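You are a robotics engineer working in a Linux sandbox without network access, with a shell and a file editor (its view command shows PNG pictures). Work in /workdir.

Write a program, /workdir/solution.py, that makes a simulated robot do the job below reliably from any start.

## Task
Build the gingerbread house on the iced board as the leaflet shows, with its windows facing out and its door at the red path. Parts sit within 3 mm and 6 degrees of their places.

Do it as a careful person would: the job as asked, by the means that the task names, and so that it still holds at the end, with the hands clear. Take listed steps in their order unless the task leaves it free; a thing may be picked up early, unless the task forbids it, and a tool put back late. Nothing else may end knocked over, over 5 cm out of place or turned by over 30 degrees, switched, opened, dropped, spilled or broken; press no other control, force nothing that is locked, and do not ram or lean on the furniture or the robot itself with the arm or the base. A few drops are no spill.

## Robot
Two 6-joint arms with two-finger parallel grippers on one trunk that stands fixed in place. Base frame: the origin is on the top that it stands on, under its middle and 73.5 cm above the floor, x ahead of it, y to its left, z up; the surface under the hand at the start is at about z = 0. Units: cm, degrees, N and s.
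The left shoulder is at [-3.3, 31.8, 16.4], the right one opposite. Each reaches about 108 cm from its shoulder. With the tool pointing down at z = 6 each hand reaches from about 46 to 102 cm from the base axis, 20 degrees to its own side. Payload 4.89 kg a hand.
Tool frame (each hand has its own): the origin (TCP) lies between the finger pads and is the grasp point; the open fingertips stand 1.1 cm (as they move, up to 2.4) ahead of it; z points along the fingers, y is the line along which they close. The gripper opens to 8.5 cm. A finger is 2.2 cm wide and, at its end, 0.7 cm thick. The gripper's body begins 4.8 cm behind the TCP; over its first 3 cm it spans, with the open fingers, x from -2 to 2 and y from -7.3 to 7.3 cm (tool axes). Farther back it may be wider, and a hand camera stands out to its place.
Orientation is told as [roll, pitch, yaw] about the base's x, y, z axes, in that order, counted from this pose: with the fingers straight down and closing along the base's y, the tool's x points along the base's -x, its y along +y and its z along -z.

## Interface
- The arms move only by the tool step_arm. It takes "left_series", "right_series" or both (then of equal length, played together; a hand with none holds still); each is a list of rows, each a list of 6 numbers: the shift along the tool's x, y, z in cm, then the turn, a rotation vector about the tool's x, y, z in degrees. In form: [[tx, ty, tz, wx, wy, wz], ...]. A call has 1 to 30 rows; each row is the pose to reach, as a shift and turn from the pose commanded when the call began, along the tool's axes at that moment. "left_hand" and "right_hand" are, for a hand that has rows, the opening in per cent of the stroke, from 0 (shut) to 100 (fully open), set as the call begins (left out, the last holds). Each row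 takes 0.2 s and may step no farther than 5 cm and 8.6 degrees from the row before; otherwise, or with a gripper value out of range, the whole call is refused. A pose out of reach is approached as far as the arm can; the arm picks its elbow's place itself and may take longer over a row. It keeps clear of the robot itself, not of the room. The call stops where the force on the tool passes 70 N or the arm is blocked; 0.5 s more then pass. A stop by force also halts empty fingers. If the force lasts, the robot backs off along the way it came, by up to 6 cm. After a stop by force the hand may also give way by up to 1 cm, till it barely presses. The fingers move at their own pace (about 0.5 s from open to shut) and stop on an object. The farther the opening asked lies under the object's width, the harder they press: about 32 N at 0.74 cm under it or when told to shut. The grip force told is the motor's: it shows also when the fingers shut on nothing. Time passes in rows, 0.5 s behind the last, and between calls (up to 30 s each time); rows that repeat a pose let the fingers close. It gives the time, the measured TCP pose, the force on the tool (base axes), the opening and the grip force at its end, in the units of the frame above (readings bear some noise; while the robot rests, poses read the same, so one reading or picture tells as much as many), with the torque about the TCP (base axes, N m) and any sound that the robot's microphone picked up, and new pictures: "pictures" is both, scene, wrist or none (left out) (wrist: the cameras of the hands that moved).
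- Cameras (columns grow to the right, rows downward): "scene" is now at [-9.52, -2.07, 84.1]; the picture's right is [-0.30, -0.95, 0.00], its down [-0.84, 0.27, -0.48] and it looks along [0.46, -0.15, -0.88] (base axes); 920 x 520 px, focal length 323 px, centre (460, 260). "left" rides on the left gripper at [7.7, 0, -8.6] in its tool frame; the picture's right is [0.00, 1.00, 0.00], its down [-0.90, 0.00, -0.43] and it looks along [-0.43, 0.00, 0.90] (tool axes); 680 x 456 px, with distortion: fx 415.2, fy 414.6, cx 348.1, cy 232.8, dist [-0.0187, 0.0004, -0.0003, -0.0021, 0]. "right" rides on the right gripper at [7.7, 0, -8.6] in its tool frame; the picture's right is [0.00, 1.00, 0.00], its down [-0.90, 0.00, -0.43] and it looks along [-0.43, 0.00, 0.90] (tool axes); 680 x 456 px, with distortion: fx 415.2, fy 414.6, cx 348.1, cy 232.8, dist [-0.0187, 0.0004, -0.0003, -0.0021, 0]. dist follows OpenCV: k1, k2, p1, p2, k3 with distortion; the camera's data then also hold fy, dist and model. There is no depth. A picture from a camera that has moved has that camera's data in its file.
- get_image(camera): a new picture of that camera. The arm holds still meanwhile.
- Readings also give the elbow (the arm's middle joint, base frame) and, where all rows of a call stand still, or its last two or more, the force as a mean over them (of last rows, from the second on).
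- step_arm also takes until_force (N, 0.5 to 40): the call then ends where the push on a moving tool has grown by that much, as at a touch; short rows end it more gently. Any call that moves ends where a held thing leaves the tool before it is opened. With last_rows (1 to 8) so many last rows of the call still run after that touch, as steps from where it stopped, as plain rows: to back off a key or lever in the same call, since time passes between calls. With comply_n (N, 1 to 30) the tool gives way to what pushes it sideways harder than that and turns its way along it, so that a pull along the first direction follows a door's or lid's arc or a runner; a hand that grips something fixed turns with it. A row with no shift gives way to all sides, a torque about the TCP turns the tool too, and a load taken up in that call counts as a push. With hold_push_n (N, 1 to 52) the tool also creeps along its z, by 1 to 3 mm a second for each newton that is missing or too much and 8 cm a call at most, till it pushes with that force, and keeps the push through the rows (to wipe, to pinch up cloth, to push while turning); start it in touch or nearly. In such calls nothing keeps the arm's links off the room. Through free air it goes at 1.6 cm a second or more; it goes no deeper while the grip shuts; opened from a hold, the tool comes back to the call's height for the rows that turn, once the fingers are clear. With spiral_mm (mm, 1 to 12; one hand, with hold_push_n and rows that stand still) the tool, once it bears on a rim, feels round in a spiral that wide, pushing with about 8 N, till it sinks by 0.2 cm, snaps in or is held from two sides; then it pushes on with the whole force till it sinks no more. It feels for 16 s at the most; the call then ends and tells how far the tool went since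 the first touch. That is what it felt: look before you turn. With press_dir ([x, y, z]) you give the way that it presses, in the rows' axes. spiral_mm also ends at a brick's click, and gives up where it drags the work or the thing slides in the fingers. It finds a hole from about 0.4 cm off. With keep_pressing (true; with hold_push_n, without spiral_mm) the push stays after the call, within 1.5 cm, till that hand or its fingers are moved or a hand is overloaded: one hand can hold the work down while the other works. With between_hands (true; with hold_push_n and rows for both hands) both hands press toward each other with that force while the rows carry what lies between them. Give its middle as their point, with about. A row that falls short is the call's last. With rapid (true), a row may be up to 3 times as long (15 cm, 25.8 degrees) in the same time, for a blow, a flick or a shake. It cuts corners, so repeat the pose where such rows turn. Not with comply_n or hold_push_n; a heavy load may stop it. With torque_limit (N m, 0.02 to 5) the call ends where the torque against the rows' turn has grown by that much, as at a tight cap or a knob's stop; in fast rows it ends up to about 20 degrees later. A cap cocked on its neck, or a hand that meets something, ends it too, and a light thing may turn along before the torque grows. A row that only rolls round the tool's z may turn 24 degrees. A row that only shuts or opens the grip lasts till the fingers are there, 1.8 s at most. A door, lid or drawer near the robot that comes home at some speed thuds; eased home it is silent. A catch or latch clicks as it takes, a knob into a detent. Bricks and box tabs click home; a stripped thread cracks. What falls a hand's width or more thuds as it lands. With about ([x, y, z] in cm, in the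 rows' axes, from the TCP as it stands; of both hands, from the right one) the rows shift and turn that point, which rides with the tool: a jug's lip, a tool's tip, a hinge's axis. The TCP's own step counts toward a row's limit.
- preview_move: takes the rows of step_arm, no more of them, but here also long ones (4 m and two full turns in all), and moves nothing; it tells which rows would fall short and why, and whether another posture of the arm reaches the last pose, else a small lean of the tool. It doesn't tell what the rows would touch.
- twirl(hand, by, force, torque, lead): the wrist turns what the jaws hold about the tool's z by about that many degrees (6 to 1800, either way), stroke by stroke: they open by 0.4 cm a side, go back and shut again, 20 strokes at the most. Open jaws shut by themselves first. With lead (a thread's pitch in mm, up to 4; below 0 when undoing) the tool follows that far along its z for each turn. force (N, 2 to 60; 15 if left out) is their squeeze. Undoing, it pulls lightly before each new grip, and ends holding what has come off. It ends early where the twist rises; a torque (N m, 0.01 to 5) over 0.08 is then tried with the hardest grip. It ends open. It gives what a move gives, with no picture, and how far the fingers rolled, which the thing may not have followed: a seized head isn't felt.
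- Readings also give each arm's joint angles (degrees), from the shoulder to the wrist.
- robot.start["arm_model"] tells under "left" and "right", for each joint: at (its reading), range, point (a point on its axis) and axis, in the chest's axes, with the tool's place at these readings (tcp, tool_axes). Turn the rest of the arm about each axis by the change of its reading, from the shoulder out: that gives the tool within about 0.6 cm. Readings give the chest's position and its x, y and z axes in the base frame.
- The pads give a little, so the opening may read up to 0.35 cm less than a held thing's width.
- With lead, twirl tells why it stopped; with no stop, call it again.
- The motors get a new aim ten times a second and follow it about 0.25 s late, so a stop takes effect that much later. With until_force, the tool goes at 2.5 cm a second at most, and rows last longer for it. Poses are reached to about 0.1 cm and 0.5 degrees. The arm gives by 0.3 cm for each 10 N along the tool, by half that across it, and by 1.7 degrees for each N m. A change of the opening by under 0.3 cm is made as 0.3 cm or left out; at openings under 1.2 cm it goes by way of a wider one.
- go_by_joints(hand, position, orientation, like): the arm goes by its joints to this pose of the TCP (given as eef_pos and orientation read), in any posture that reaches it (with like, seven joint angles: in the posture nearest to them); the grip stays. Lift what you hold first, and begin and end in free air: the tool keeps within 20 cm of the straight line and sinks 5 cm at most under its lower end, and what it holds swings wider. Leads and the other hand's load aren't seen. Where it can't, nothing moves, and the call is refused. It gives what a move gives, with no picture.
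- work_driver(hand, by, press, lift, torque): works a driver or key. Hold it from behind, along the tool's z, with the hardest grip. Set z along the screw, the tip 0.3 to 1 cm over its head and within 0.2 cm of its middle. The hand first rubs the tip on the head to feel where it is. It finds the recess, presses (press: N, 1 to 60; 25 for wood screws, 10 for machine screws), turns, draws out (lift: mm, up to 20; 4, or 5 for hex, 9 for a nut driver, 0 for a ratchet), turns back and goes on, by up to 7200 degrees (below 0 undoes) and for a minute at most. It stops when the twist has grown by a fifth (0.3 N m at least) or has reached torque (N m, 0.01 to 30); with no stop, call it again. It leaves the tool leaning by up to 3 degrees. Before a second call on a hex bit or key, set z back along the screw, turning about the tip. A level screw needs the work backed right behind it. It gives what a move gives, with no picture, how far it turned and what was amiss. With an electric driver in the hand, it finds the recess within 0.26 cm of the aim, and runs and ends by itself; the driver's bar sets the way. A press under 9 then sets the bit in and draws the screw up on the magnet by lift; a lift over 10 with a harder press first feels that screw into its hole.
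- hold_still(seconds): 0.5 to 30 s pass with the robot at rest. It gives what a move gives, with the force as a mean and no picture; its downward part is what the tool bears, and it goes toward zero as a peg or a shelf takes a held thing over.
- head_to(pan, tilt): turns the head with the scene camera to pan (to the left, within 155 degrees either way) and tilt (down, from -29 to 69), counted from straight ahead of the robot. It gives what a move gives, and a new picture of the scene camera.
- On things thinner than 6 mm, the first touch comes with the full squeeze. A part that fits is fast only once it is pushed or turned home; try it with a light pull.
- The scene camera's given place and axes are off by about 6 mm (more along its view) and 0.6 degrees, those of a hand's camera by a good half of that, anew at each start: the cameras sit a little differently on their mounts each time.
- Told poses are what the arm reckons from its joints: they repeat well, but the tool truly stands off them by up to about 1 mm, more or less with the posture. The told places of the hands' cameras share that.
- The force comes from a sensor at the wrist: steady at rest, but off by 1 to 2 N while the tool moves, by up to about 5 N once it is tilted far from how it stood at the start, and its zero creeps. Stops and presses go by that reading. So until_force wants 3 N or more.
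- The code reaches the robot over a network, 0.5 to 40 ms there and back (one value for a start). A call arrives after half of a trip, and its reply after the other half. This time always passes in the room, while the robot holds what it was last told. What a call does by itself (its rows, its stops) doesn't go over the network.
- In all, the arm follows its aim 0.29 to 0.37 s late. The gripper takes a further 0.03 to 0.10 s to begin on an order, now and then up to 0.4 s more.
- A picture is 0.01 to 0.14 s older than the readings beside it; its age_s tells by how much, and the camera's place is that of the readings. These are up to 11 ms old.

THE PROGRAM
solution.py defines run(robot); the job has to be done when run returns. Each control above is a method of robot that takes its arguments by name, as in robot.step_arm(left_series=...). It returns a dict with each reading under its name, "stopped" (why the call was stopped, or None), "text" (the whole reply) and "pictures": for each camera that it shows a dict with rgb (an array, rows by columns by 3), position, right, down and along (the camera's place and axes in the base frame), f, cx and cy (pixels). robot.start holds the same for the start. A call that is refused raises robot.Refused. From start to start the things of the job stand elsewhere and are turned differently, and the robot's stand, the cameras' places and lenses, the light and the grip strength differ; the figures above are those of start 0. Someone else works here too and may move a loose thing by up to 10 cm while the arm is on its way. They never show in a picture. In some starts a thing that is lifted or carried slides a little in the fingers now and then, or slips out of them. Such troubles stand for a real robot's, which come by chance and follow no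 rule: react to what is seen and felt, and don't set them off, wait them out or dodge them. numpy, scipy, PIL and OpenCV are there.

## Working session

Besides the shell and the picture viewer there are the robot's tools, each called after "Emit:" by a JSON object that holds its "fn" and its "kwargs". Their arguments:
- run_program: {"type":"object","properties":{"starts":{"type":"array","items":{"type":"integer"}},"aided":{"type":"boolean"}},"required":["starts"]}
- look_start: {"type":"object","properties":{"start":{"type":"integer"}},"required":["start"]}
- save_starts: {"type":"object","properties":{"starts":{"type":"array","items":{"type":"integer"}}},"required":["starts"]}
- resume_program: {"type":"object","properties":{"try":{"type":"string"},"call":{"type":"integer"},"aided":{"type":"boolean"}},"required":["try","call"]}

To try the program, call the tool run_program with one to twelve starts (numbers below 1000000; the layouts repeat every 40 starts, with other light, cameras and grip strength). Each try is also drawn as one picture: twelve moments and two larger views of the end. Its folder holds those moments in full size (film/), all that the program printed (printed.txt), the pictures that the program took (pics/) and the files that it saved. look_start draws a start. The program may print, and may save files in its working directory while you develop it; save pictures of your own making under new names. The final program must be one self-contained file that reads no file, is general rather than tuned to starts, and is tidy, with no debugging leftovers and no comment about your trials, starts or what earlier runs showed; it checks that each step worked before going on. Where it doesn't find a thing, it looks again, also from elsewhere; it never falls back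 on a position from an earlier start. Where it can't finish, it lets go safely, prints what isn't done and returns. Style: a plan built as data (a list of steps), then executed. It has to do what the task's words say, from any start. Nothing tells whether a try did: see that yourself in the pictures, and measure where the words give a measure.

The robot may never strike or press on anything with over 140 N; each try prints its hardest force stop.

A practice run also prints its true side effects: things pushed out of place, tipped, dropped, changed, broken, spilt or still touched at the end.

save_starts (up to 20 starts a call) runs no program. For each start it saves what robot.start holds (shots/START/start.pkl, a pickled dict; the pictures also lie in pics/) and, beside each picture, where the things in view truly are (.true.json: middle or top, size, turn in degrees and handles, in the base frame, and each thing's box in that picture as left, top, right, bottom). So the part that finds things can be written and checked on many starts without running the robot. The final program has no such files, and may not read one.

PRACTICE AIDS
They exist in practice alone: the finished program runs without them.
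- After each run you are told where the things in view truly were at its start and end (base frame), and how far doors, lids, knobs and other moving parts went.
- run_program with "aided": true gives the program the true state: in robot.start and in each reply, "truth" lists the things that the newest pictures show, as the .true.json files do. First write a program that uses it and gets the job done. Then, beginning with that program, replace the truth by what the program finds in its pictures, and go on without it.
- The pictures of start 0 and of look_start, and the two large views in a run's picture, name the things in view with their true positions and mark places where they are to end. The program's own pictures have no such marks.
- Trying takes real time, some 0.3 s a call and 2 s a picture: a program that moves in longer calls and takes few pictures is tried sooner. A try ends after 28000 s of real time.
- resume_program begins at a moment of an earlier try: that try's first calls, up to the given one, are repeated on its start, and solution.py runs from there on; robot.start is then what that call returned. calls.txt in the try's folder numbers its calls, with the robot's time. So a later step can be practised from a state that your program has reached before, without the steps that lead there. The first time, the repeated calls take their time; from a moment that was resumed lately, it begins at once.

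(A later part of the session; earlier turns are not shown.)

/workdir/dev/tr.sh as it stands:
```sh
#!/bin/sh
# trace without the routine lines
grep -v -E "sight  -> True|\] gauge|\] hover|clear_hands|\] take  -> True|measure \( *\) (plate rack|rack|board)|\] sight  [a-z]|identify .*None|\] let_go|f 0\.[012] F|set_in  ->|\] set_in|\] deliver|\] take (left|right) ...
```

```bash
cd /workdir; dev/tr.sh 021_start1 170 | grep -E "do |choose|fit_held|lower|NOTED|SETB|TRUE.*XX|measure|\] (wall|gable|roof|wafer|chimney|tree|lollipop)|seek" | cut -c1-170
```

```text
[0 0s] do left wall
[30 123s] roof -> (<5.30,-23.91,-0.02 h35.8 t0.0> 0.98) 
[30 123s] wafer -> (<17.05,-5.94,-0.01 h147.4 t0.0> 0.96) 
[30 123s] chimney -> (<20.49,-22.18,0.00 h13.7 t0.0> 0.97) 
[30 123s] lollipop -> (<21.77,-30.21,1.11 h154.2 t83.5> 0.82) 
[30 123s] roof -> (<31.03,-32.51,-0.03 h-136.6 t0.1> 0.94) 
[30 123s] choose left wall -> (Move(0.57 left wall <23.46,11.55,0.37 h-90.0 t0.2> grasp0.6<0.00,0.00,6.25 h180.0 t0.0> to wall<34.99,-7.34,1.36 h-179.9 t0.1>)) 
[32 131s] wall -> (<23.49,11.48,0.37 h-89.9 t0.2> 0.52) 
[33 134s] wall -> (<23.49,11.50,0.38 h-89.9 t0.3> 0.66) 
[34 138s] wall -> (<23.51,11.51,0.41 h-89.9 t0.4> 0.78) 
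[42 158s] fit_held -> ([-0.03 0.01 -0.04 0.01 0.49 -0.01] 0.94) 
[44 166s] lower left wall <35.01,-7.39,1.39 h-179.9 t0.3> [-0. -0. 1.] .. -> 0.07 
[48 171s] wall -> (<34.97,-7.40,1.38 h-179.7 t0.1> 0.92) 
[48 171s] NOTED wall <34.97,-7.40,1.38 h-179.7 t0.1> left wall (array([ 0.02, -0. , 0.02]), -180.0, 0)
[48 171s] do right wall
[48 171s] choose right wall -> (Move(3.00 right wall <29.50,11.47,0.42 h-89.9 t0.2> grasp0.6<2.35,-0.00,6.20 h-0.0 t15.0> to wall<35.02,-14.59,1.36 h0.1 t0.3>)) 
[52 183s] wall -> (<29.51,11.53,0.33 h-90.2 t0.1> 0.74) 
[53 186s] wall -> (<29.53,11.55,0.34 h-90.2 t0.2> 0.77) 
[54 189s] wall -> (<29.52,11.56,0.35 h-90.2 t0.2> 0.84) 
[62 210s] fit_held -> ([ 0.13 0.04 -0.16 -0. 0.13 0.03] 0.78) 
[65 218s] lower right wall <35.01,-14.59,1.32 h-0.1 t0.1> [ 0. -0. 1.] .. -> 0.21 
[68 221s] fit_held -> ([ 0.05 0.02 0.13 0.01 -0.04 0.02] 0.87) 
[70 225s] lower right wall <35.01,-14.59,1.32 h-0.1 t0.1> [ 0. -0. 1.] .. -> 0.03 
[74 230s] wall -> (<34.98,-14.58,1.32 h-0.5 t0.4> 0.88) 
[74 230s] NOTED wall <34.98,-14.58,1.32 h-0.5 t0.4> right wall (array([-0.09, 0.07, 0.08]), 0.0, 0)
[74 230s] do window gable
[74 230s] choose window gable -> (Move(1.45 right gable <41.52,11.50,0.38 h-90.2 t0.2> grasp0.6<0.00,0.00,8.55 h-0.0 t0.0> to gable<39.02,-11.00,1.32 h89.9 t0.1>)) 
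[77 241s] gable -> (<41.49,11.49,0.31 h-90.6 t0.1> 0.71) 
[78 244s] gable -> (<41.47,11.48,0.35 h-90.8 t0.4> 0.67) 
[79 248s] gable -> (<41.47,11.50,0.35 h-90.0 t0.2> 0.62) 
[87 266s] fit_held -> ([-0.04 0.03 -0.07 0. 0.17 -0.01] 0.82) 
[91 282s] lower right gable <39.00,-10.99,1.36 h89.8 t0.3> [-0. -0. 1.] .. -> 0.02 
[95 287s] gable -> (<38.90,-11.00,1.38 h89.6 t0.3> 0.80) 
[95 287s] NOTED gable <38.90,-11.00,1.38 h89.6 t0.3> window gable (array([-0.02, -0.02, 0.07]), 90.0, 0)
[95 287s] do door gable
[95 287s] choose door gable -> (Move(0.61 right gable <35.51,11.53,0.36 h-90.2 t0.1> grasp0.6<0.00,0.00,8.15 h180.0 t0.0> to gable<31.00,-10.96,1.32 h-90.2 t0.3>)) 
[98 295s] gable -> (<35.53,11.46,0.27 h-90.6 t0.1> 0.55) 
[99 298s] gable -> (<35.54,11.51,0.30 h-90.2 t0.2> 0.44) 
[100 302s] gable -> (<35.55,11.47,0.33 h-90.5 t0.3> 0.51) 
[107 317s] fit_held -> ([-0.02 0. -0.05 -0.01 0.08 -0. ] 0.97) 
[111 333s] lower right gable <30.99,-11.00,1.31 h-90.1 t0.1> [-0. -0. 1.] .. -> 0.03 
[115 338s] gable -> (<31.03,-11.00,1.36 h-90.2 t0.6> 0.91) 
[115 338s] NOTED gable <31.03,-11.00,1.36 h-90.2 t0.6> door gable (array([0.01, 0.03, 0.04]), -90.0, 1)
[115 338s] do left roof
[115 338s] choose left roof -> (Move(1.56 left roof <5.30,-23.91,-0.02 h35.8 t0.0> grasp1.64<-0.31,0.00,3.20 h90.0 t0.0> to roof<34.99,-7.66,8.03 h89.8 t39.9>)) cpu1.8
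[119 356s] roof -> (<5.37,-23.96,-0.02 h35.9 t0.1> 0.95) 
[120 359s] roof -> (<5.38,-23.96,-0.06 h35.8 t0.1> 0.93) 
[121 362s] roof -> (<5.38,-23.97,-0.07 h35.8 t0.1> 0.90) 
[131 390s] fit_held -> ([ 0. 0.05 -0.05 1.08 0.18 -0.1 ] 0.88) 
[134 398s] lower left roof <34.95,-7.60,8.08 h89.8 t39.9> [-0. 0.64 0.77] .. -> 0.02 
[138 404s] roof -> (<34.93,-7.57,8.06 h89.8 t39.9> 0.96) 
[138 404s] NOTED roof <34.93,-7.57,8.06 h89.8 t39.9> left roof (array([ 0.06, -0.04, -0. ]), 90.0, 40)
[138 404s] do right roof
[138 404s] choose right roof -> (Move(1.64 left roof <31.03,-32.51,-0.03 h-136.6 t0.1> grasp1.64<-0.31,0.00,3.20 h-90.0 t0.0> to roof<34.95,-14.32,8.07 h-89.8 t40.1>)) cp
[142 422s] roof -> (<31.01,-32.55,-0.05 h-136.6 t0.0> 0.96) 
[143 424s] roof -> (<31.00,-32.56,-0.06 h-136.6 t0.1> 0.93) 
[144 428s] roof -> (<31.02,-32.57,-0.03 h-136.6 t0.1> 0.92) 
[152 465s] fit_held -> ([ 0.01 0.02 -0.03 -0.19 0.25 -0.01] 0.84) 
[155 474s] lower left roof <34.99,-14.32,8.10 h-89.8 t39.9> [ 0. -0.64 0.77] .. -> 0.02 
[159 480s] roof -> (<34.96,-14.34,8.05 h-89.9 t39.8> 0.88) 
[159 480s] NOTED roof <34.96,-14.34,8.05 h-89.9 t39.8> right roof (array([ 0.04, -0.06, 0. ]), -90.0, 40)
[159 480s] do ridge wafer
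[159 480s] choose ridge wafer -> (Move(2.35 right wafer <17.05,-5.94,-0.01 h147.4 t0.0> grasp2.2<0.00,0.00,2.70 h90.0 t0.0> to wafer<34.97,-10.96,10.93 h90.2 t0.1>)) cpu1
[162 492s] wafer -> (<17.15,-6.01,-0.07 h147.8 t0.1> 0.78) 
[163 495s] wafer -> (<17.18,-5.99,-0.07 h147.8 t0.1> 0.80) 
[164 499s] wafer -> (<17.17,-6.01,-0.04 h147.8 t0.0> 0.93) 
[172 515s] fit_held -> ([-0. 0.01 -0.05 -0. -0.06 0.04] 0.90) 
[175 527s] lower right wafer <35.00,-10.99,10.88 h89.9 t0.0> [-0. -0. 1.] .. -> 0.07 
[179 532s] wafer -> (<35.03,-10.99,10.91 h89.8 t2.0> 0.94) 
[179 532s] NOTED wafer <35.03,-10.99,10.91 h89.8 t2.0> ridge wafer (array([-0.04, 0.01, 0.04]), 90.0, 0)
[179 532s] do chimney
[179 532s] choose chimney -> (Move(2.49 left chimney <20.49,-22.18,0.00 h13.7 t0.0> grasp2.0<0.00,0.00,3.30 h90.0 t0.0> to chimney<39.00,-11.00,12.39 h-90.1 t0.0>)) 
[183 547s] chimney -> (<20.51,-22.24,0.00 h15.2 t0.0> 0.97) 
[184 549s] chimney -> (<20.53,-22.24,0.01 h15.1 t0.0> 0.92) 
[185 553s] chimney -> (<20.56,-22.24,0.03 h16.2 t0.0> 0.86) 
[194 575s] fit_held -> ([-0.02 0. -0. 0. -0.76 -0. ] 0.75) 
[197 585s] lower left chimney <38.99,-11.00,12.39 h-90.0 t0.3> [-0. -0. 1.] .. -> 0.07 
[201 590s] chimney -> (<38.89,-11.02,12.47 h-89.5 t1.7> 0.85) 
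[201 590s] NOTED chimney <38.89,-11.02,12.47 h-89.5 t1.7> chimney (array([ 0.07, 0.04, -0.07]), -90.0, 0)
[201 590s] do left tree
[201 590s] choose left tree -> (Move(0.70 right tree <43.44,-28.65,0.41 h-90.0 t0.1> grasp0.6<0.00,0.00,5.15 h180.0 t0.0> to tree<30.50,-1.96,1.37 h-90.0 t0.3>)) 
[205 604s] tree -> (<43.50,-28.67,0.42 h-90.2 t0.0> 0.92) 
[206 607s] tree -> (<43.45,-28.65,0.38 h-90.2 t0.2> 0.54) 
[207 611s] tree -> (<43.47,-28.64,0.37 h-90.3 t0.1> 0.59) 
[215 629s] fit_held -> ([ 0.03 0.01 -0.06 -0. -1.44 0. ] 1.00) 
[218 636s] lower right tree <30.50,-2.00,1.33 h-90.1 t0.1> [-0. 0. 1.] .. -> 0.77 
[221 641s] fit_held -> ([ 0.05 -0. -0.1 -0. -1.4 -0. ] 0.93) 
[224 650s] lower right tree <30.50,-2.00,1.33 h-90.1 t0.1> [-0. 0. 1.] .. -> 0.26 
[227 653s] fit_held -> ([-0.05 -0.01 0.1 0. -0.46 -0. ] 0.84) 
[229 657s] lower right tree <30.50,-2.12,1.33 h-90.1 t0.1> [-0. 0. 1.] .. -> 0.07 
[233 663s] tree -> (<30.50,-2.03,1.38 h-89.1 t0.3> 0.88) 
[233 663s] NOTED tree <30.50,-2.03,1.38 h-89.1 t0.3> left tree (array([0.02, 0.03, 0.02]), -90.0, 0)
[233 663s] do right tree
[233 663s] choose right tree -> (Move(0.77 right tree <43.49,-35.40,0.37 h-90.2 t0.0> grasp0.6<0.00,0.00,5.15 h-0.0 t0.0> to tree<37.96,-20.02,1.35 h-90.1 t0.1>)) 
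[238 682s] tree -> (<43.53,-35.49,0.39 h-90.2 t0.0> 0.93) 
[239 684s] tree -> (<43.51,-35.48,0.37 h-90.1 t0.1> 0.38) 
[240 688s] tree -> (<43.52,-35.50,0.35 h-90.2 t0.1> 0.41) 
[248 703s] fit_held -> ([-0.02 0.01 -0.01 -0. 1. 0. ] 0.96) 
[250 711s] lower right tree <38.01,-20.01,1.34 h-90.1 t0.1> [-0. -0. 1.] .. -> 0.03 
[254 716s] tree -> (<38.07,-20.00,1.37 h-90.6 t0.3> 0.83) 
[254 716s] NOTED tree <38.07,-20.00,1.37 h-90.6 t0.3> right tree (array([ 0.03, -0.02, 0.03]), -90.0, 0)
[254 716s] do lollipop
[254 716s] choose lollipop -> (Move(1.65 right lollipop <21.77,-30.21,1.11 h154.2 t83.5> grasp2.2<0.00,1.70,0.72 h90.0 t55.0> to lollipop<29.20,-19.50,5.63 h-165.1 t0.1>)
[258 729s] lollipop -> (<21.68,-30.70,1.11 h153.7 t82.0> 0.76) 
[259 732s] lollipop -> (<21.66,-30.68,1.11 h154.2 t82.0> 0.72) 
[260 735s] lollipop -> (<21.62,-30.86,1.11 h153.5 t87.9> 0.75) 
[267 754s] fit_held -> ([-0.11 0.01 -0.1 0.06 0.15 -0.34] 0.53) 
[269 761s] lower right lollipop <29.19,-19.45,5.66 h-165.2 t0.0> [ 0. -0. 1.] .. -> 0.04 
[275 769s] lollipop -> (<29.14,-19.60,5.74 h-165.2 t1.8> 0.57) 
[275 769s] NOTED lollipop <29.14,-19.60,5.74 h-165.2 t1.8> lollipop (array([0.04, 0.05, 0.01]), -145.0, 0)
```

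```bash
cd /workdir; ls; wc -l src/*.py dev/tail.py; cat dev/mk.sh; ls runs | tail -5
```

```text
dev
pics
runs
shots
solution.py
src
start0
   138 src/a_geometry.py
   187 src/b_kit.py
   456 src/c_vision.py
   286 src/d_motion.py
   157 src/e_plan.py
   173 src/f_site.py
   250 src/g_scout.py
   389 src/h_builder.py
   110 dev/tail.py
  2146 total
#!/bin/sh
cd /workdir; cat src/*.py "$@" > solution.py && python -c "import solution" && wc -l solution.py
018_start11
019_start31
020_start1
020_start3
021_start1
```

```bash
cd /workdir; cat src/a_geometry.py src/b_kit.py
```

```text
"""Builds the gingerbread house on the iced board. Units: cm, degrees, N, s."""
from collections import Counter
from copy import copy
from dataclasses import dataclass, field, replace
from functools import partial
from itertools import chain, groupby, product

import cv2
import numpy as np
from scipy.ndimage import map_coordinates, uniform_filter1d
from scipy.spatial.transform import Rotation

# ------------------------------------------------------------------ geometry

X, Y, Z = np.eye(3)
DOWN = np.diag([-1.0, 1.0, -1.0])   # the tool's axes at orientation [0, 0, 0]


class Setback(Exception):
    """Something did not work out; the step may be tried again."""


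def pose(place=(0, 0, 0), axes=np.eye(3)):
    frame = np.eye(4)
    frame[:3, :3], frame[:3, 3] = axes, place
    return frame


def shift(x=0.0, y=0.0, z=0.0):
    return pose((x, y, z))


def turn(axis, degrees=1.0):
    return pose(axes=cv2.Rodrigues(np.radians(degrees) * np.asarray(axis, float))[0])


def inverse(frame):
    return pose(-frame[:3, :3].T @ frame[:3, 3], frame[:3, :3].T)


def apply(frame, points):
    return np.asarray(points, float) @ frame[:3, :3].T + frame[:3, 3]


def from_row(row):
    """The pose that a shift and a rotation vector stand for."""
    return shift(*row[:3]) @ turn(row[3:6])


def to_row(frame):
    return np.r_[frame[:3, 3], Rotation.from_matrix(frame[:3, :3]).as_rotvec(degrees=True)]


def apart(first, second):
    """The distance and the angle between two poses."""
    row = to_row(inverse(first) @ second)
    return np.linalg.norm(row[:3]), np.linalg.norm(row[3:])


def heading(frame):
    return np.degrees(np.arctan2(frame[1, 0], frame[0, 0]))


def unit(vectors):
    return vectors / np.maximum(np.linalg.norm(vectors, axis=-1, keepdims=True), 1e-12)


def rectangle(half_x, half_y, x=0.0, y=0.0):
    return np.array([[-1, -1], [1, -1], [1, 1], [-1, 1]]) * [half_x, half_y] + [x, y]


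def ellipse(half_x, half_y, x=0.0, y=0.0, corners=16):
    angles = np.arange(corners) * 2 * np.pi / corners
    scale = 2 / (1 + np.cos(np.pi / corners))
    return np.c_[np.cos(angles), np.sin(angles)] * [half_x, half_y] * scale + [x, y]


def rounded(half_x, half_y, radius, steps=6):
    angles = np.radians([90 * (quarter + i / steps) for quarter in range(4) for i in range(steps + 1)])
    middles = np.repeat([[1, 1], [-1, 1], [-1, -1], [1, -1]], steps + 1, axis=0)
    return middles * [half_x - radius, half_y - radius] + radius * np.c_[np.cos(angles), np.sin(angles)]


def mirrored(half):
    """An outline from its half at x >= 0."""
    return np.array(list(half) + [(-x, y) for x, y in reversed(half) if x > 0])


class Prism:
    """An outline, with any holes, drawn out along the z axis of a frame."""

    def __init__(self, colour, loops, low, high, frame=np.eye(4), sharp=True):
        self.colour, self.low, self.high, self.frame, self.sharp = colour, low, high, frame, sharp
        self.first = np.vstack(loops)
        self.side = np.vstack([np.roll(loop, -1, axis=0) - loop for loop in loops])
        least, most = np.r_[self.first.min(0), low], np.r_[self.first.max(0), high]
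        self.middle, self.radius = (least + most) / 2, np.linalg.norm(most - least) / 2

    def hit(self, eye, rays):
        """How far each ray goes till it meets the solid."""
        caps = (np.array([[self.low], [self.high]]) - eye[2]) / (rays[:, 2] + 1e-12)
        near, far = np.maximum(caps.min(0), 0), caps.max(0)
        across = np.c_[rays[:, 1] + 1e-9, -rays[:, 0]]
        offset, slant = self.first - eye[:2], across @ -self.side.T + 1e-15
        share = across @ offset.T / slant
        reach = (offset[:, 0] * self.side[:, 1] - offset[:, 1] * self.side[:, 0]) / slant
        crossing = (share >= 0) & (share < 1) & (reach > near[:, None])
        way = np.where(crossing.sum(1) % 2, near, np.where(crossing, reach, np.inf).min(1))
        return np.where(way <= far, way, np.inf)

    def edges(self, eye, spacing):
        """Points on the solid's edges, and the edges' directions there."""
        flat = np.c_[self.side, np.zeros(len(self.side))]
        foot, head = (np.c_[self.first, np.full(len(flat), z)] for z in (self.low, self.high))
        starts, spans = np.vstack([foot, head, foot]), np.vstack([flat, flat, head - foot])
        counts = np.ceil(np.linalg.norm(spans, axis=1) / spacing).astype(int)
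        shares = np.concatenate([(np.arange(count) + 0.5) / count for count in counts])
        spans = np.repeat(spans, counts, axis=0)
        return np.repeat(starts, counts, axis=0) + shares[:, None] * spans, unit(spans)


class Ball:
    def __init__(self, colour, radius, place=(0, 0, 0), sharp=True):
        self.colour, self.radius, self.sharp = colour, radius, sharp
        self.frame, self.middle = pose(place), np.zeros(3)

    def hit(self, eye, rays):
        nearest = -rays @ eye
        room = self.radius ** 2 - eye @ eye + nearest ** 2
        return np.where(room > 0, nearest - np.sqrt(np.abs(room)), np.inf)

    def edges(self, eye, spacing):
        """Points on the ball's rim as the eye sees it, and the rim's directions there."""
        toward, lean = unit(eye), self.radius / np.linalg.norm(eye)
        side = unit(np.cross(toward, [0.3, 0.5, 0.8]))
        angles = np.arange(0, 2 * np.pi, spacing / self.radius)[:, None]
        outward = np.cos(angles) * side + np.sin(angles) * np.cross(toward, side)
        return self.radius * (outward * np.sqrt(1 - lean ** 2) + toward * lean), np.cross(toward, outward)


# ------------------------------------------------------------------- the kit

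# Each colour's brightness, redness and blueness: logarithms, counted from the table's.
COLOURS = {
    "table": (-0.15, 0, 0), "white": (0.2, 0.15, -0.135), "dark": (-0.95, 0.07, -0.05),
    "brown": (-0.7, 0.55, -0.51), "wood": (-0.2, 0.31, -0.36), "pink": (-0.25, 0.52, 0.04),
    "red": (-1.15, 0.85, -0.08), "green": (-0.45, -0.38, -0.66), "orange": (-0.15, 0.65, -1.0),
    "yellow": (-0.35, 0.38, -0.95),
}
COLOUR = {name: index for index, name in enumerate(COLOURS)}

UPRIGHT = turn(X, 90)               # stands an outline on its foot, its face toward -y
SLOPE = 40.0                        # of the roof
APEX = 5.0 + 5.4 * np.tan(np.radians(SLOPE))
FLOOR = 1.4                         # height of the grooves' floor
TAB = 4.08                          # from a gable's apex to the middle of its tabs
KNOB = -0.31                        # from a roof's middle to its holes and knob, toward the eave
STICK = 4.3                         # from the lollipop's middle to its tip


@dataclass(eq=False)
class Shape:
    """What a thing looks like, and the room that it takes."""
    solids: list
    key: str                        # the colours to seek it by
    spot: tuple                     # the middle of those colours
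    area: tuple                     # the least and most of them that a view from above shows
    blocks: list                    # (low corner, high corner, frame) of boxes that hold it
    period: float = 360             # it looks the same after this turn about z


def block(half_x, half_y, low, high, x=0.0, y=0.0, frame=np.eye(4)):
    return np.array([x - half_x, y - half_y, low]), np.array([x + half_x, y + half_y, high]), frame


def plate(colour, loops, half=0.3, sharp=True):
    return Prism(colour, loops, -half, half, UPRIGHT, sharp)


def icing(colour, outline, height=0.04):
    """A picture on the face of an upright plate."""
    return Prism(colour, [outline], 0.3, 0.3 + height, UPRIGHT, sharp=False)


def window(half, x, z):
    return [icing("white", rectangle(half, half, x, z), 0.06),
            icing("yellow", rectangle(half - 0.17, half - 0.17, x, z), 0.07)]


def ribbon(points, half):
    points = np.asarray(points, float)
    along = unit(np.gradient(points, axis=0))
    return np.vstack([points + along[:, ::-1] * [half, -half], (points - along[:, ::-1] * [half, -half])[::-1]])


def slope_frame(side):
    """On a gable's slope at its tab: x down the slope, z out of it."""
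    return turn(Z, 90 - 90 * side) @ shift(z=APEX) @ turn(Y, SLOPE) @ shift(x=TAB)


def wall_shape():
    outline = mirrored([(5.8, 0), (5.8, 6), (4.5, 6), (4.35, 5.7), (4.35, 2.77), (3.65, 2.77),
                        (3.65, 5.7), (3.5, 6)])
    solids = [plate("brown", [outline]), icing("white", rectangle(3.25, 0.15, 0, 1.3), 0.1),
              *window(0.97, -1.7, 3.25), *window(0.97, 1.7, 3.25)]
    return Shape(solids, "brown", (0, 0, 3), (5, 150), [block(5.8, 0.3, 0, 6)])


def gable_shape(height, front):
    tab = apply(slope_frame(1), [(0.6, 0, 0), (0.6, 0, 0.75), (0.37, 0, 1), (-0.37, 0, 1),
                                 (-0.6, 0, 0.75), (-0.6, 0, 0)])[:, ::2]
    outline = mirrored([(3.1, 0), (3.25, 0.35), (3.25, 2.8), (3.95, 2.8), (3.95, 0.35), (4.1, 0), (5.4, 0),
                        (5.4, 5), *map(tuple, tab), (0.3, APEX - 0.25), (0.3, height - 0.2), (0.15, height)])
    trim = icing("white", ribbon([(-4.1, 5), (0, 8.5), (4.1, 5)], 0.2), 0.1)
    blocks = [block(5.4, 0.3, 0, 5), block(0.3, 0.3, 5, height)]
    for side in (1, -1):
        blocks += [block(3.5, 0.3, -4, 0, -0.55, frame=slope_frame(side)),
                   block(0.6, 0.3, 0, 1, frame=slope_frame(side))]
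    return Shape([plate("brown", [outline]), trim, *front], "brown", (0, 0, 4), (5, 200), blocks)


def roof_shape():
    holes = [rectangle(0.68, 0.41, KNOB, y) for y in (-4, 4)]
    along = np.linspace(-5.45, 5.45, 25)
    wave = 0.7 * np.abs(np.sin(along * np.pi / 1.817))
    solids = [Prism("brown", [rectangle(3.4, 5.78), *holes], 0, 0.6),
              Prism("green", [ellipse(0.78, 0.78, KNOB, corners=10)], 0.6, 1.6, sharp=False),
              Ball("green", 0.74, (KNOB, 0, 1.5), sharp=False)]
    solids += [Prism("white", [ribbon(np.c_[x + wave, along], 0.09)], 0.6, 0.74, sharp=False)
               for x in (-2.66, 0.94, 2.34)]
    blocks = [block(3.4, 5.8, 0, 0.6), block(0.8, 0.8, 0.6, 2.2, KNOB)]
    return Shape(solids, "green", (KNOB, 0, 1.5), (0.8, 9), blocks)


def wafer_shape():
    solids = [Prism("pink", [rectangle(1.1, 5.6), rectangle(0.4, 0.4, 0, 4), rectangle(0.4, 0.4, 0, -4)], 0, 1.5)]
    solids += [Ball("white", 0.22, (0, 0.8 * i, 1.5), sharp=False) for i in range(-3, 4)]
    return Shape(solids, "pink", (0, 0, 1), (6, 70), [block(1.1, 5.6, 0, 1.5)], 180)


def chimney_shape():
    solids = [Prism("red", [rectangle(1, 1)], 0, 2.6), Prism("white", [rounded(1.03, 1.03, 0.2, 2)], 2.6, 2.95)]
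    return Shape(solids, "red pink", (0, 0, 1.2), (0.4, 16), [block(1, 1, 0, 3)], 90)


def tree_shape():
    crown = [(2.1, 1.35), (1.05, 3.15), (1.65, 3.15), (0.62, 4.8), (1.2, 4.8), (0, 6.6)]
    needles = mirrored([(0.92 * x, 3.4 + 0.95 * (z - 3.4)) for x, z in crown])
    solids = [plate("brown", [mirrored([(0.8, 0), (0.8, 1.35), *crown])]), plate("green", [needles], 0.33, False)]
    blocks = [block(2.1, 0.3, 1.35, 3.5), block(1.3, 0.3, 0, 6.6)]
    return Shape(solids, "green", (0, 0, 3.3), (1, 25), blocks, 180)


def lollipop_shape():
    solids = [Ball("orange", 1.1), Prism("white", [ellipse(1.1, 1.1)], -0.17, 0.17, sharp=False),
              Prism("white", [ellipse(0.22, 0.22, corners=10)], -STICK, -1)]
    return Shape(solids, "orange", (0, 0, 0), (0.8, 12), [block(0.9, 0.9, -1, 1), block(0.25, 0.25, -STICK, -1)])


def board_shape():
    half = 0.4
    quarter = [(3.6 - half, 4 + half), (3.6 - half, 5.875), (3.6 + half, 5.875), (3.6 + half, 4 + half),
               (5.53, 4 + half), (5.53, 4 - half), (3.6 + half, 4 - half)]
    grooves = mirrored(quarter + [(x, -y) for x, y in reversed(quarter)])
    loops = [rounded(11.8, 8.3, 2), grooves, rectangle(3.6 - half, 4 - half), rectangle(0.885, half, -9, -4.5),
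             rectangle(0.885, half, 9, 3), ellipse(0.29, 0.29, 8.5, -5.8, 8)]
    solids = [Prism("dark", [rectangle(12.5, 9)], 0, FLOOR, sharp=False), Prism("white", loops, 2.02, 2.08),
              Prism(None, loops, FLOOR, 2.02, sharp=False)]       # the icing's sides may be light or in shade
    solids += [Prism("red", [ellipse(0.81, 0.455, x, y)], 2.08, 2.14)
               for x, y in ((0, -5.2), (-0.3, -6.4), (0.2, -7.6))]
    return Shape(solids, "white", (0, 0, 2), (100, np.inf), [block(12.5, 9, 0, 2.1)])


def leaflet_shape():
    lean = shift(y=-9.65) @ turn(X, -27)
    solids = [Prism("white", [rectangle(21, 0.15, 0, 0.15)], 0, 29.7, lean)]
    blocks = [block(21, 0.3, 0, 29.7, y=0.3, frame=lean), block(21, 9.65, 0, 0.4),
              block(21, 5, 0, 18, y=4.65), block(21, 7, 0, 9, y=2.65)]
    return Shape(solids, "white", tuple(apply(lean, (0, 0, 4))), (150, np.inf), blocks)


def rack_shape(outline, holes, key, spot, area):
    solids = [Prism("wood", [outline, *holes], 0.4, 1.6), Prism("wood", [outline], 0, 0.4)]
    return Shape(solids, key, spot, area, [block(*outline.max(0), 0, 1.6)])


def loaded(holder, contents):
    """The shape of a rack or the board with parts, given as (shape, pose), on it."""
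    whole = replace(holder, solids=list(holder.solids), blocks=list(holder.blocks))
    for shape, place in contents:
        whole.blocks += [(low, high, place @ frame) for low, high, frame in shape.blocks]
        for solid in shape.solids:
            whole.solids.append(copy(solid))
            whole.solids[-1].frame = place @ solid.frame
    return whole


WALL, ROOF, WAFER, CHIMNEY = wall_shape(), roof_shape(), wafer_shape(), chimney_shape()
TREE, LOLLIPOP, BOARD, LEAFLET = tree_shape(), lollipop_shape(), board_shape(), leaflet_shape()
ARCH = mirrored([(1, 0), (1, 0.68), (0.85, 0.85), (0.5, 0.97), (0, 1)])
DOOR_GABLE = gable_shape(11.0, [icing("white", ARCH * [1.42, 3.9] + [0, 0.85], 0.06),
                                icing("red", ARCH * [1.22, 3.72] + [0, 0.85], 0.07),
                                icing("white", ellipse(0.6, 0.6, 0, 6.3, 8), 0.06)])
WINDOW_GABLE = gable_shape(12.3, window(1.5, 0, 4.15))
PLATE_RACK = rack_shape(rounded(6.6, 10.5, 0.5, 2), [rectangle(6, 0.4, 0, y) for y in (-9, -3, 3, 9)],
                        "brown wood", (0, 0, 2), (15, np.inf))
TREE_RACK = rack_shape(rounded(8.9, 1.5, 0.5, 2), [rectangle(0.9, 0.37, x) for x in (0, -6.8)],
                       "green", (0, 0, 3.7), (1, 25))


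def finger_solids(width):
    """The fingers as the hand's camera sees them, drawn a little large."""
    tip, pad = fingertip(width) + 0.25, width / 2
    outline = np.array([(pad - 0.05, tip), (pad + 1, tip), (pad + 1.7, tip - 0.6), (pad + 1.7, tip - 4),
                        (pad + 3.8, tip - 4.2), (8, -8), (pad - 0.05, -8)])
    knuckle = np.array([(pad + 0.1, tip - 4), (pad + 3.8, tip - 4.2), (8, -8), (0, -8), (0, -5),
                        (min(pad, 1.5), -5)])
    sideways = pose(axes=np.c_[Y, Z, X])
    return [Prism(None, [loop * [side, 1]], -half, half, sideways)
            for side in (1, -1) for loop, half in ((outline, 1.3), (knuckle, 2.0))]


def fingertip(width):
    """How far the fingertips stand ahead of the TCP at this opening."""
    return np.interp(width, [0, 2.1, 4.2, 6.4, 8.5], [2.45, 2.45, 2.25, 1.85, 1.15])
```

```bash
cd /workdir; cat src/e_plan.py src/f_site.py
```

```text
# ------------------------------------------------------------------ the plan

PINCH = 1.35                        # how far ahead of the TCP the pads take a part
TILTS = (0, 15, -15, 30, -30, 45, -45)


@dataclass(eq=False)
class Grip:
    """How hard the fingers take a part: biscuit keeps a dent from 7 N on."""
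    width: float                    # of the part, between the fingers
    squeezes: tuple                 # how far under that the fingers are sent, the gentlest first
    hold: float = 3.0               # the grip force that is enough
    flat: bool = True               # the pads square the part up

    @property
    def opening(self):
        return min(self.width + 2, STROKE)

    @property
    def play(self):
        """In which of the tool's three shifts and three turns the part can sit askew between the pads."""
        return np.array([1, 0, 1, not self.flat, 1, not self.flat], float)


@dataclass(eq=False)
class Grasp:
    grip: Grip
    place: np.ndarray               # the tool's pose in the part's frame
    cost: float


@dataclass(eq=False)
class Kind:
    """How one kind of part is held."""
    name: str
    shape: Shape
    grasps: list                    # those with which it can be set in
    rescues: list                   # further ones, for when it has fallen
    rest: np.ndarray = None         # how it lies on the table, if it comes loose


@dataclass(eq=False)
class Step:
    name: str
    kind: Kind
    seats: list                     # poses on the board, any of which will do
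    depth: float                    # how far it slides in, along its own z


def from_above(grip, pinches, yaws, tilts, floor=-9.0, frame=np.eye(4)):
    """Grasps with the fingertips above the floor; early pinches and the first tilt cost least."""
    grasps = []
    for (rank, pinch), yaw, tilt in product(enumerate(pinches), yaws, tilts):
        lowest = 1.1 * (np.cos(np.radians(tilt)) + abs(np.sin(np.radians(tilt))))
        place = frame @ shift(*pinch[:2], max(pinch[2], floor + lowest)) @ turn(Z, yaw) @ pose(axes=DOWN)
        grasps.append(Grasp(grip, place @ turn(Y, tilt) @ shift(z=-PINCH), 0.4 * rank + abs(tilt - tilts[0]) / 15))
    return grasps


def by_faces(shape):
    """Grasps of a plate by its faces, from all round its rim."""
    solid, grasps = shape.solids[0], []
    for angle, aside in product(range(0, 360, 30), (0, -3.3, 3.3)):
        outside = pose(solid.middle) @ turn(Z, angle) @ turn(X, 90) @ shift(aside, 0, -20)
        rays = [solid.hit(apply(outside, (x, 0, 0)), outside[None, :3, 2])[0] for x in (-0.6, 0, 0.6)]
        if np.ptp(np.minimum(rays, 99)) < 1.5 and max(rays) < 99:
            grasps += [Grasp(FACES, solid.frame @ outside @ shift(z=max(rays) + 0.6 - PINCH) @ turn(Z, yaw), 1)
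                       for yaw in (0, 180)]
    return grasps


def by_edges(width, middles):
    """Grasps of a plate by two edges, from either face. Each middle has z across the plate and y between the edges."""
    grip = Grip(width, FACES.squeezes if width < 1 else tuple(np.arange(0.08, 0.15 + 0.06 * width, 0.05)))
    return [Grasp(grip, middle @ turn(X, face) @ turn(Z, yaw) @ turn(Y, tilt)
                  @ shift(z=depth - fingertip(width) - 1.1 * abs(np.sin(np.radians(tilt)))), 1.5 - depth + abs(tilt) / 15)
            for middle, face, yaw, tilt, depth in product(middles, (0, 180), (0, 180), (0, 15, -15), (0.05, 0.2, 0.9))]


def plate_kind(name, shape, pinches, edges):
    return Kind(name, shape, from_above(FACES, pinches, (0, 180), TILTS), edges + by_faces(shape))


def across(height):
    """On an upright plate's middle line, with y from side to side."""
    return shift(z=height) @ UPRIGHT @ turn(Z, 90)


def turns(place, step):
    return [place @ turn(Z, yaw) for yaw in range(0, 360, step)]


FACES = Grip(0.6, (0.14, 0.18))
KNOBS = Grip(1.64, (0.13, 0.18, 0.24, 0.32), flat=False)
WAFER_SIDES = Grip(2.2, (0.08, 0.1, 0.12, 0.14, 0.16, 0.18), 1.2)
CHIMNEY_SIDES = Grip(2.0, (0.24, 0.28, 0.32), 4)
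CANDY = Grip(2.2, (0.45, 0.7), 7, flat=False)
LYING = shift(z=1.1) @ turn(X, 95)
ON_ITS_SIDE = [shift(z=0.75) @ turn(Y, angle) for angle in (90, -90)]

WALLS = plate_kind("wall", WALL, [(0, 0, 4.9), (0, 0, 5.5), (2, 0, 4.9), (-2, 0, 4.9)],
                   by_edges(6.0, [shift(x, 0, 3) @ UPRIGHT for x in (-4.8, -2.3, 2.3, 4.8)]))
BACKS = plate_kind("window gable", WINDOW_GABLE, [(0, 0, 7.2), (0, 0, 7.9)], by_edges(0.6, [across(10.7)]))
FRONTS = plate_kind("door gable", DOOR_GABLE, [(0, 0, 6.8), (0, 0, 7.6), (0, 0, 8.4)], by_edges(0.6, [across(10.5)]))
TREES = plate_kind("tree", TREE, [(0, 0, 3.8), (0, 0, 4.6)], by_edges(1.6, [across(0.05)]))
ROOFS = Kind("roof", ROOF,
             [replace(grasp, cost=grasp.cost + abs(grasp.place[1, 1]))
              for grasp in from_above(KNOBS, [(KNOB, 0, 1.85)], range(0, 360, 15), TILTS[:5], 0.75)],
             by_edges(6.8, [shift(0, y, 0.3) @ turn(Z, 90) for y in (-4.7, -2.4, 2.4, 4.7)]) + by_faces(ROOF), shift())
WAFERS = Kind("wafer", WAFER,
              from_above(WAFER_SIDES, [(0, y, 1.35) for y in (0, 1.5, -1.5, 3, -3)], (90, -90), TILTS + (60, -60), 0.25),
              from_above(WAFER_SIDES, [(0, y, 1.35) for y in (4.8, -4.8)], (90, -90), (45, -45, 60, -60, 72, -72), 0.25)
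              + from_above(WAFER_SIDES, [(0, y, 1.35) for y in (0, 3, -3)], (90, -90), TILTS, 0.25, shift(z=1.5) @ turn(Y, 180))
              + [grasp for grip in [replace(WAFER_SIDES, width=1.5)] for frame in ON_ITS_SIDE
                 for grasp in from_above(grip, [(0, y, 0.3) for y in (4, -4)], (90, -90), TILTS, frame=frame)], shift())
CHIMNEYS = Kind("chimney", CHIMNEY, from_above(CHIMNEY_SIDES, [(0, 0, 1.95)], range(0, 360, 90), TILTS),
                from_above(CHIMNEY_SIDES, [(0, 0, 1.3)], range(0, 360, 90), (90, -90, 60, -60, 120, -120, 150, -150, 180)),
                shift())
LOLLIPOPS = Kind("lollipop", LOLLIPOP,
                 from_above(CANDY, [(0, 0, 1.7)], [-90], (50, 60, 40, 30), frame=inverse(LYING))
                 + from_above(CANDY, [(0, 0, 1.7)], (-120, -90, -60, 60, 90, 120), TILTS[:5], frame=inverse(LYING)),
                 from_above(CANDY, [(0, 0, 1.7)], range(0, 360, 30), TILTS + (60, -60), frame=inverse(LYING)), LYING)

GROUND = shift(z=FLOOR)
PLAN = [
    Step("left wall", WALLS, [GROUND @ shift(x=-3.6) @ turn(Z, -90)], 0.7),
    Step("right wall", WALLS, [GROUND @ shift(x=3.6) @ turn(Z, 90)], 0.7),
    Step("window gable", BACKS, [GROUND @ shift(y=4) @ turn(Z, 180)], 6.0),
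    Step("door gable", FRONTS, [GROUND @ shift(y=-4)], 6.0),
    Step("left roof", ROOFS, [GROUND @ slope_frame(-1) @ shift(x=-KNOB)], 1.0),
    Step("right roof", ROOFS, [GROUND @ slope_frame(1) @ shift(x=-KNOB)], 1.0),
    Step("ridge wafer", WAFERS, turns(GROUND @ shift(z=9.55), 180), 2.75),
    Step("chimney", CHIMNEYS, [GROUND @ shift(0, 4, 11.05)], 1.25),
    Step("left tree", TREES, turns(GROUND @ shift(-9, -4.5), 180), 0.7),
    Step("right tree", TREES, turns(GROUND @ shift(9, 3), 180), 0.7),
    Step("lollipop", LOLLIPOPS, turns(GROUND @ shift(8.5, -5.8, STICK), 15), 0.7),
]

# What the racks hold, and where.
SLOTS = {
    PLATE_RACK: [(kind, shift(0, y, 0.4)) for kind, y in zip((WALLS, WALLS, FRONTS, BACKS), (-9, -3, 3, 9))],
    TREE_RACK: [(TREES, shift(x, 0, 0.4)) for x in (0, -6.8)],
}
SLOT_DEPTH = 1.2
TOLERANCE = (0.24, 4.5)             # how far off a part may look, and still count as in its place

# Where the arms do not go before the bench has been seen.
UNSEEN_ROOM = [((-200, 52.5, 0), (200, 99, 200)), ((62, -200, 0), (99, 200, 200)),
               ((10, -200, 0), (62, 200, 15)), ((34, -200, 0), (62, 200, 28))]

# The bench as counted from the plate rack: the room's walls, the other set and its leaflet, and the kit's area.
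KEEP_OUT = [((-200, -150, 0), (-86, 60, 200)), ((-200, 37, 0), (200, 60, 200)),
            ((-86, -22, 0), (-15, 37, 14.5)), ((-86, 13, 0), (-20, 37, 28))]
UNSEEN_LEAFLET = ((-20, 8, 0), (70, 37, 28))
KIT_AREA = ((-12, -42), (62, 34))


# ------------------------------------------------------------------ the site

@dataclass(eq=False)
class Thing:
    """A thing on the site, or a place for one."""
    shape: Shape
    place: np.ndarray               # its pose, counted from its holder's if it has one
    holder: object = None           # a rack, the board or an arm
    kind: Kind = None
    depth: float = 0.0              # how far it sticks in its holder
    askew: bool = False             # it may lie or lean in any way
    pictures: list = field(default_factory=list)        # that show it where it is
    lost: bool = False              # it has fallen somewhere near its pose
    step: Step = None               # the step that it has fulfilled
    grasp: Grasp = None             # by which it is held
    home: object = None             # the place that it was taken from

    @property
    def pose(self):
        return self.place if self.holder is None else self.holder.pose @ self.place

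    @property
    def middle(self):
        return apply(self.pose, corners(self.shape)).mean(0)

    @property
    def way_out(self):
        return self.pose[:3, 2] if self.depth else Z

    def around(self, reach):
        return Region(pose(self.middle), (-reach, -reach), (reach, reach))

    def at(self, place, holder=None, depth=0.0):
        """A place for this thing."""
        return Thing(self.shape, place, holder, self.kind, depth)

    def go(self, spot):
        self.place, self.holder, self.depth = spot.place, spot.holder, spot.depth
        self.askew, self.pictures, self.lost = spot.askew, [], False

    def put(self, place):
        self.place = place if self.holder is None else inverse(self.holder.pose) @ place

    def offset(self, place):
        """How far its middle lies from where this pose would have it, and by what angle it is turned."""
        angle = apart(self.pose, place)[1]
        if self.shape is LOLLIPOP:
            angle = np.degrees(np.arccos(min(self.pose[:3, 2] @ place[:3, 2], 1)))
        return np.array([np.linalg.norm(apply(place @ inverse(self.pose), self.middle) - self.middle), angle])


def levelled(place):
    """The lollipop looks alike all round its stick: the same pose, with its x axis level."""
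    level = unit(np.cross(Z, place[:3, 2]))
    return pose(place[:3, 3], np.c_[level, np.cross(place[:3, 2], level), place[:3, 2]])


class Site:
    """What is known of the things on the table."""

    def __init__(self):
        self.things, self.bench = [], None

    def all(self, shape):
        return [thing for thing in self.things if thing.shape is shape]

    def on(self, holder):
        return [thing for thing in self.things if thing.holder is holder]

    def whole(self, thing):
        return loaded(thing.shape, [(part.shape, part.place) for part in self.on(thing)])

    def scene(self, but=None):
        return [(thing.shape.solids, thing.pose) for thing in self.things
                if not thing.lost and (but is None or but not in (thing, thing.holder))]

    def blocks(self, but=None):
        """The room that the other things take, with a reserve round those whose place is less sure."""
        blocks = []
        for thing in self.things:
            if thing is not but:
                loose = thing.holder is None and thing.kind is not None
                reserve, measure = (0.6, 2.0) if thing.shape is LEAFLET else (2 if thing.lost else 0.2 * loose, 1.0)
                blocks += [(low - reserve, high + reserve, thing.pose @ frame, measure)
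                           for low, high, frame in thing.shape.blocks]
        return blocks

    def keep_out(self):
        if self.bench is None:
            return [(np.array(low), np.array(high), np.eye(4), 1.0) for low, high in UNSEEN_ROOM]
        boxes = KEEP_OUT if self.all(LEAFLET) else KEEP_OUT + [UNSEEN_LEAFLET]
        return [(np.array(low), np.array(high), self.bench, 1.0) for low, high in boxes]

    def area(self):
        return Region(self.bench, *KIT_AREA)

    def rests(self, shape):
        """The poses, at the origin, in which a thing may stand or lie on the table."""
        if shape is LEAFLET:
            return [turn(Z, heading(self.bench) + yaw) for yaw in (0, -15, 15)]
        rest = next((step.kind.rest for step in PLAN if step.kind.shape is shape), np.eye(4))
        return [turn(Z, yaw) @ rest for yaw in np.arange(0, shape.period, 20)]

    def missing(self):
        """The shapes still to be found, the large ones first."""
        wanted = [PLATE_RACK, BOARD, LEAFLET, TREE_RACK]
        wanted += [step.kind.shape for step in PLAN if step.kind.rest is not None]
        for thing in self.things:
            if thing.shape in wanted:
                wanted.remove(thing.shape)
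        return wanted

    def spot(self, picture, shape, region):
        """The likeliest thing of this shape that is not yet known, and how well the picture bears it out."""
        whole = loaded(shape, [(kind.shape, slot) for kind, slot in SLOTS.get(shape, [])])
        place, mark = identify(picture, whole, self.rests(shape), region, self.scene())
        kind = next((step.kind for step in PLAN if step.kind.shape is shape), None)
        return Thing(shape, place, kind=kind, pictures=[picture]), mark

    def add(self, thing):
        self.things += [thing] + [Thing(kind.shape, slot, thing, kind, SLOT_DEPTH)
                                  for kind, slot in SLOTS.get(thing.shape, [])]

    def seats(self, step):
        return [Thing(step.kind.shape, seat, self.all(BOARD)[0], step.kind, step.depth) for seat in step.seats]

    def undone(self):
        return [step for step in PLAN if all(thing.step is not step for thing in self.things)]

    def slots(self, part):
        """The free places in the racks for this part."""
        return [part.at(slot, rack, SLOT_DEPTH) for rack in self.things for kind, slot in SLOTS.get(rack.shape, [])
                if kind is part.kind
                and all(apart(slot, other.place)[0] > 1 for other in self.on(rack) if other is not part)]

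    def measure(self, pictures, thing, doubt, slacks, start=None, pivot=None):
        """The thing's pose as the pictures show it near where it should be, and the share of its borders found."""
        start, best = thing.pose if start is None else start, (None, -1)
        for slack in slacks:
            place, fit = fit_pose(self.whole(thing), pictures, start, doubt, slack, self.scene(thing), pivot)
            best = (place, fit.share) if fit.share > best[1] + 0.05 else best
            if best[1] > 0.65:
                break
        return best

    def refind(self, picture, thing):
        """Follows a thing that stands or lies on the table to where the picture shows it; tells whether it does."""
        rest = np.eye(4) if thing.kind is None else thing.kind.rest
        level = shift(*thing.pose[:2, 3]) @ turn(Z, heading(thing.pose @ inverse(rest))) @ rest
        tilt = 5 if thing.shape is LOLLIPOP else 0.2
        place, share = self.measure([picture], thing, (0.4, 0.4, 0.06, tilt, tilt, 3), (0.25, 0.6, 1.4), level)
        if share < 0.45:
            place, mark = identify(picture, self.whole(thing), self.rests(thing.shape), thing.around(13), self.scene(thing))
            if mark < 0.38:
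                return False
        thing.place = levelled(place) if thing.shape is LOLLIPOP else place
        return True

    def seek(self, pictures, part):
        """The likeliest pose of a part that may lie in any way, and from 0 to 1 how well the pictures bear it out."""
        scene = self.scene(part)
        spots = self.slots(part) + [self.seats(step)[0] for step in PLAN if step.kind is part.kind]
        hints = [part.pose] + [spot.pose for spot in spots if part.offset(spot.pose)[0] < 9]
        found = [vouch(pictures, part.shape, place, scene) for place in hints]
        if max(mark for _, mark in found) < 0.6:
            solid = [(low, high, thing.pose @ frame) for thing in self.things for low, high, frame in thing.shape.blocks
                     if thing is not part and not thing.lost]
            views = [Surprise(picture, scene, self.area()) for picture in pictures]
            found += [vouch(pictures, part.shape, place, scene)
                      for place in guesses(views, part.shape, Clearance(part.middle, solid))]
        return max(found, key=lambda pair: pair[1])
```

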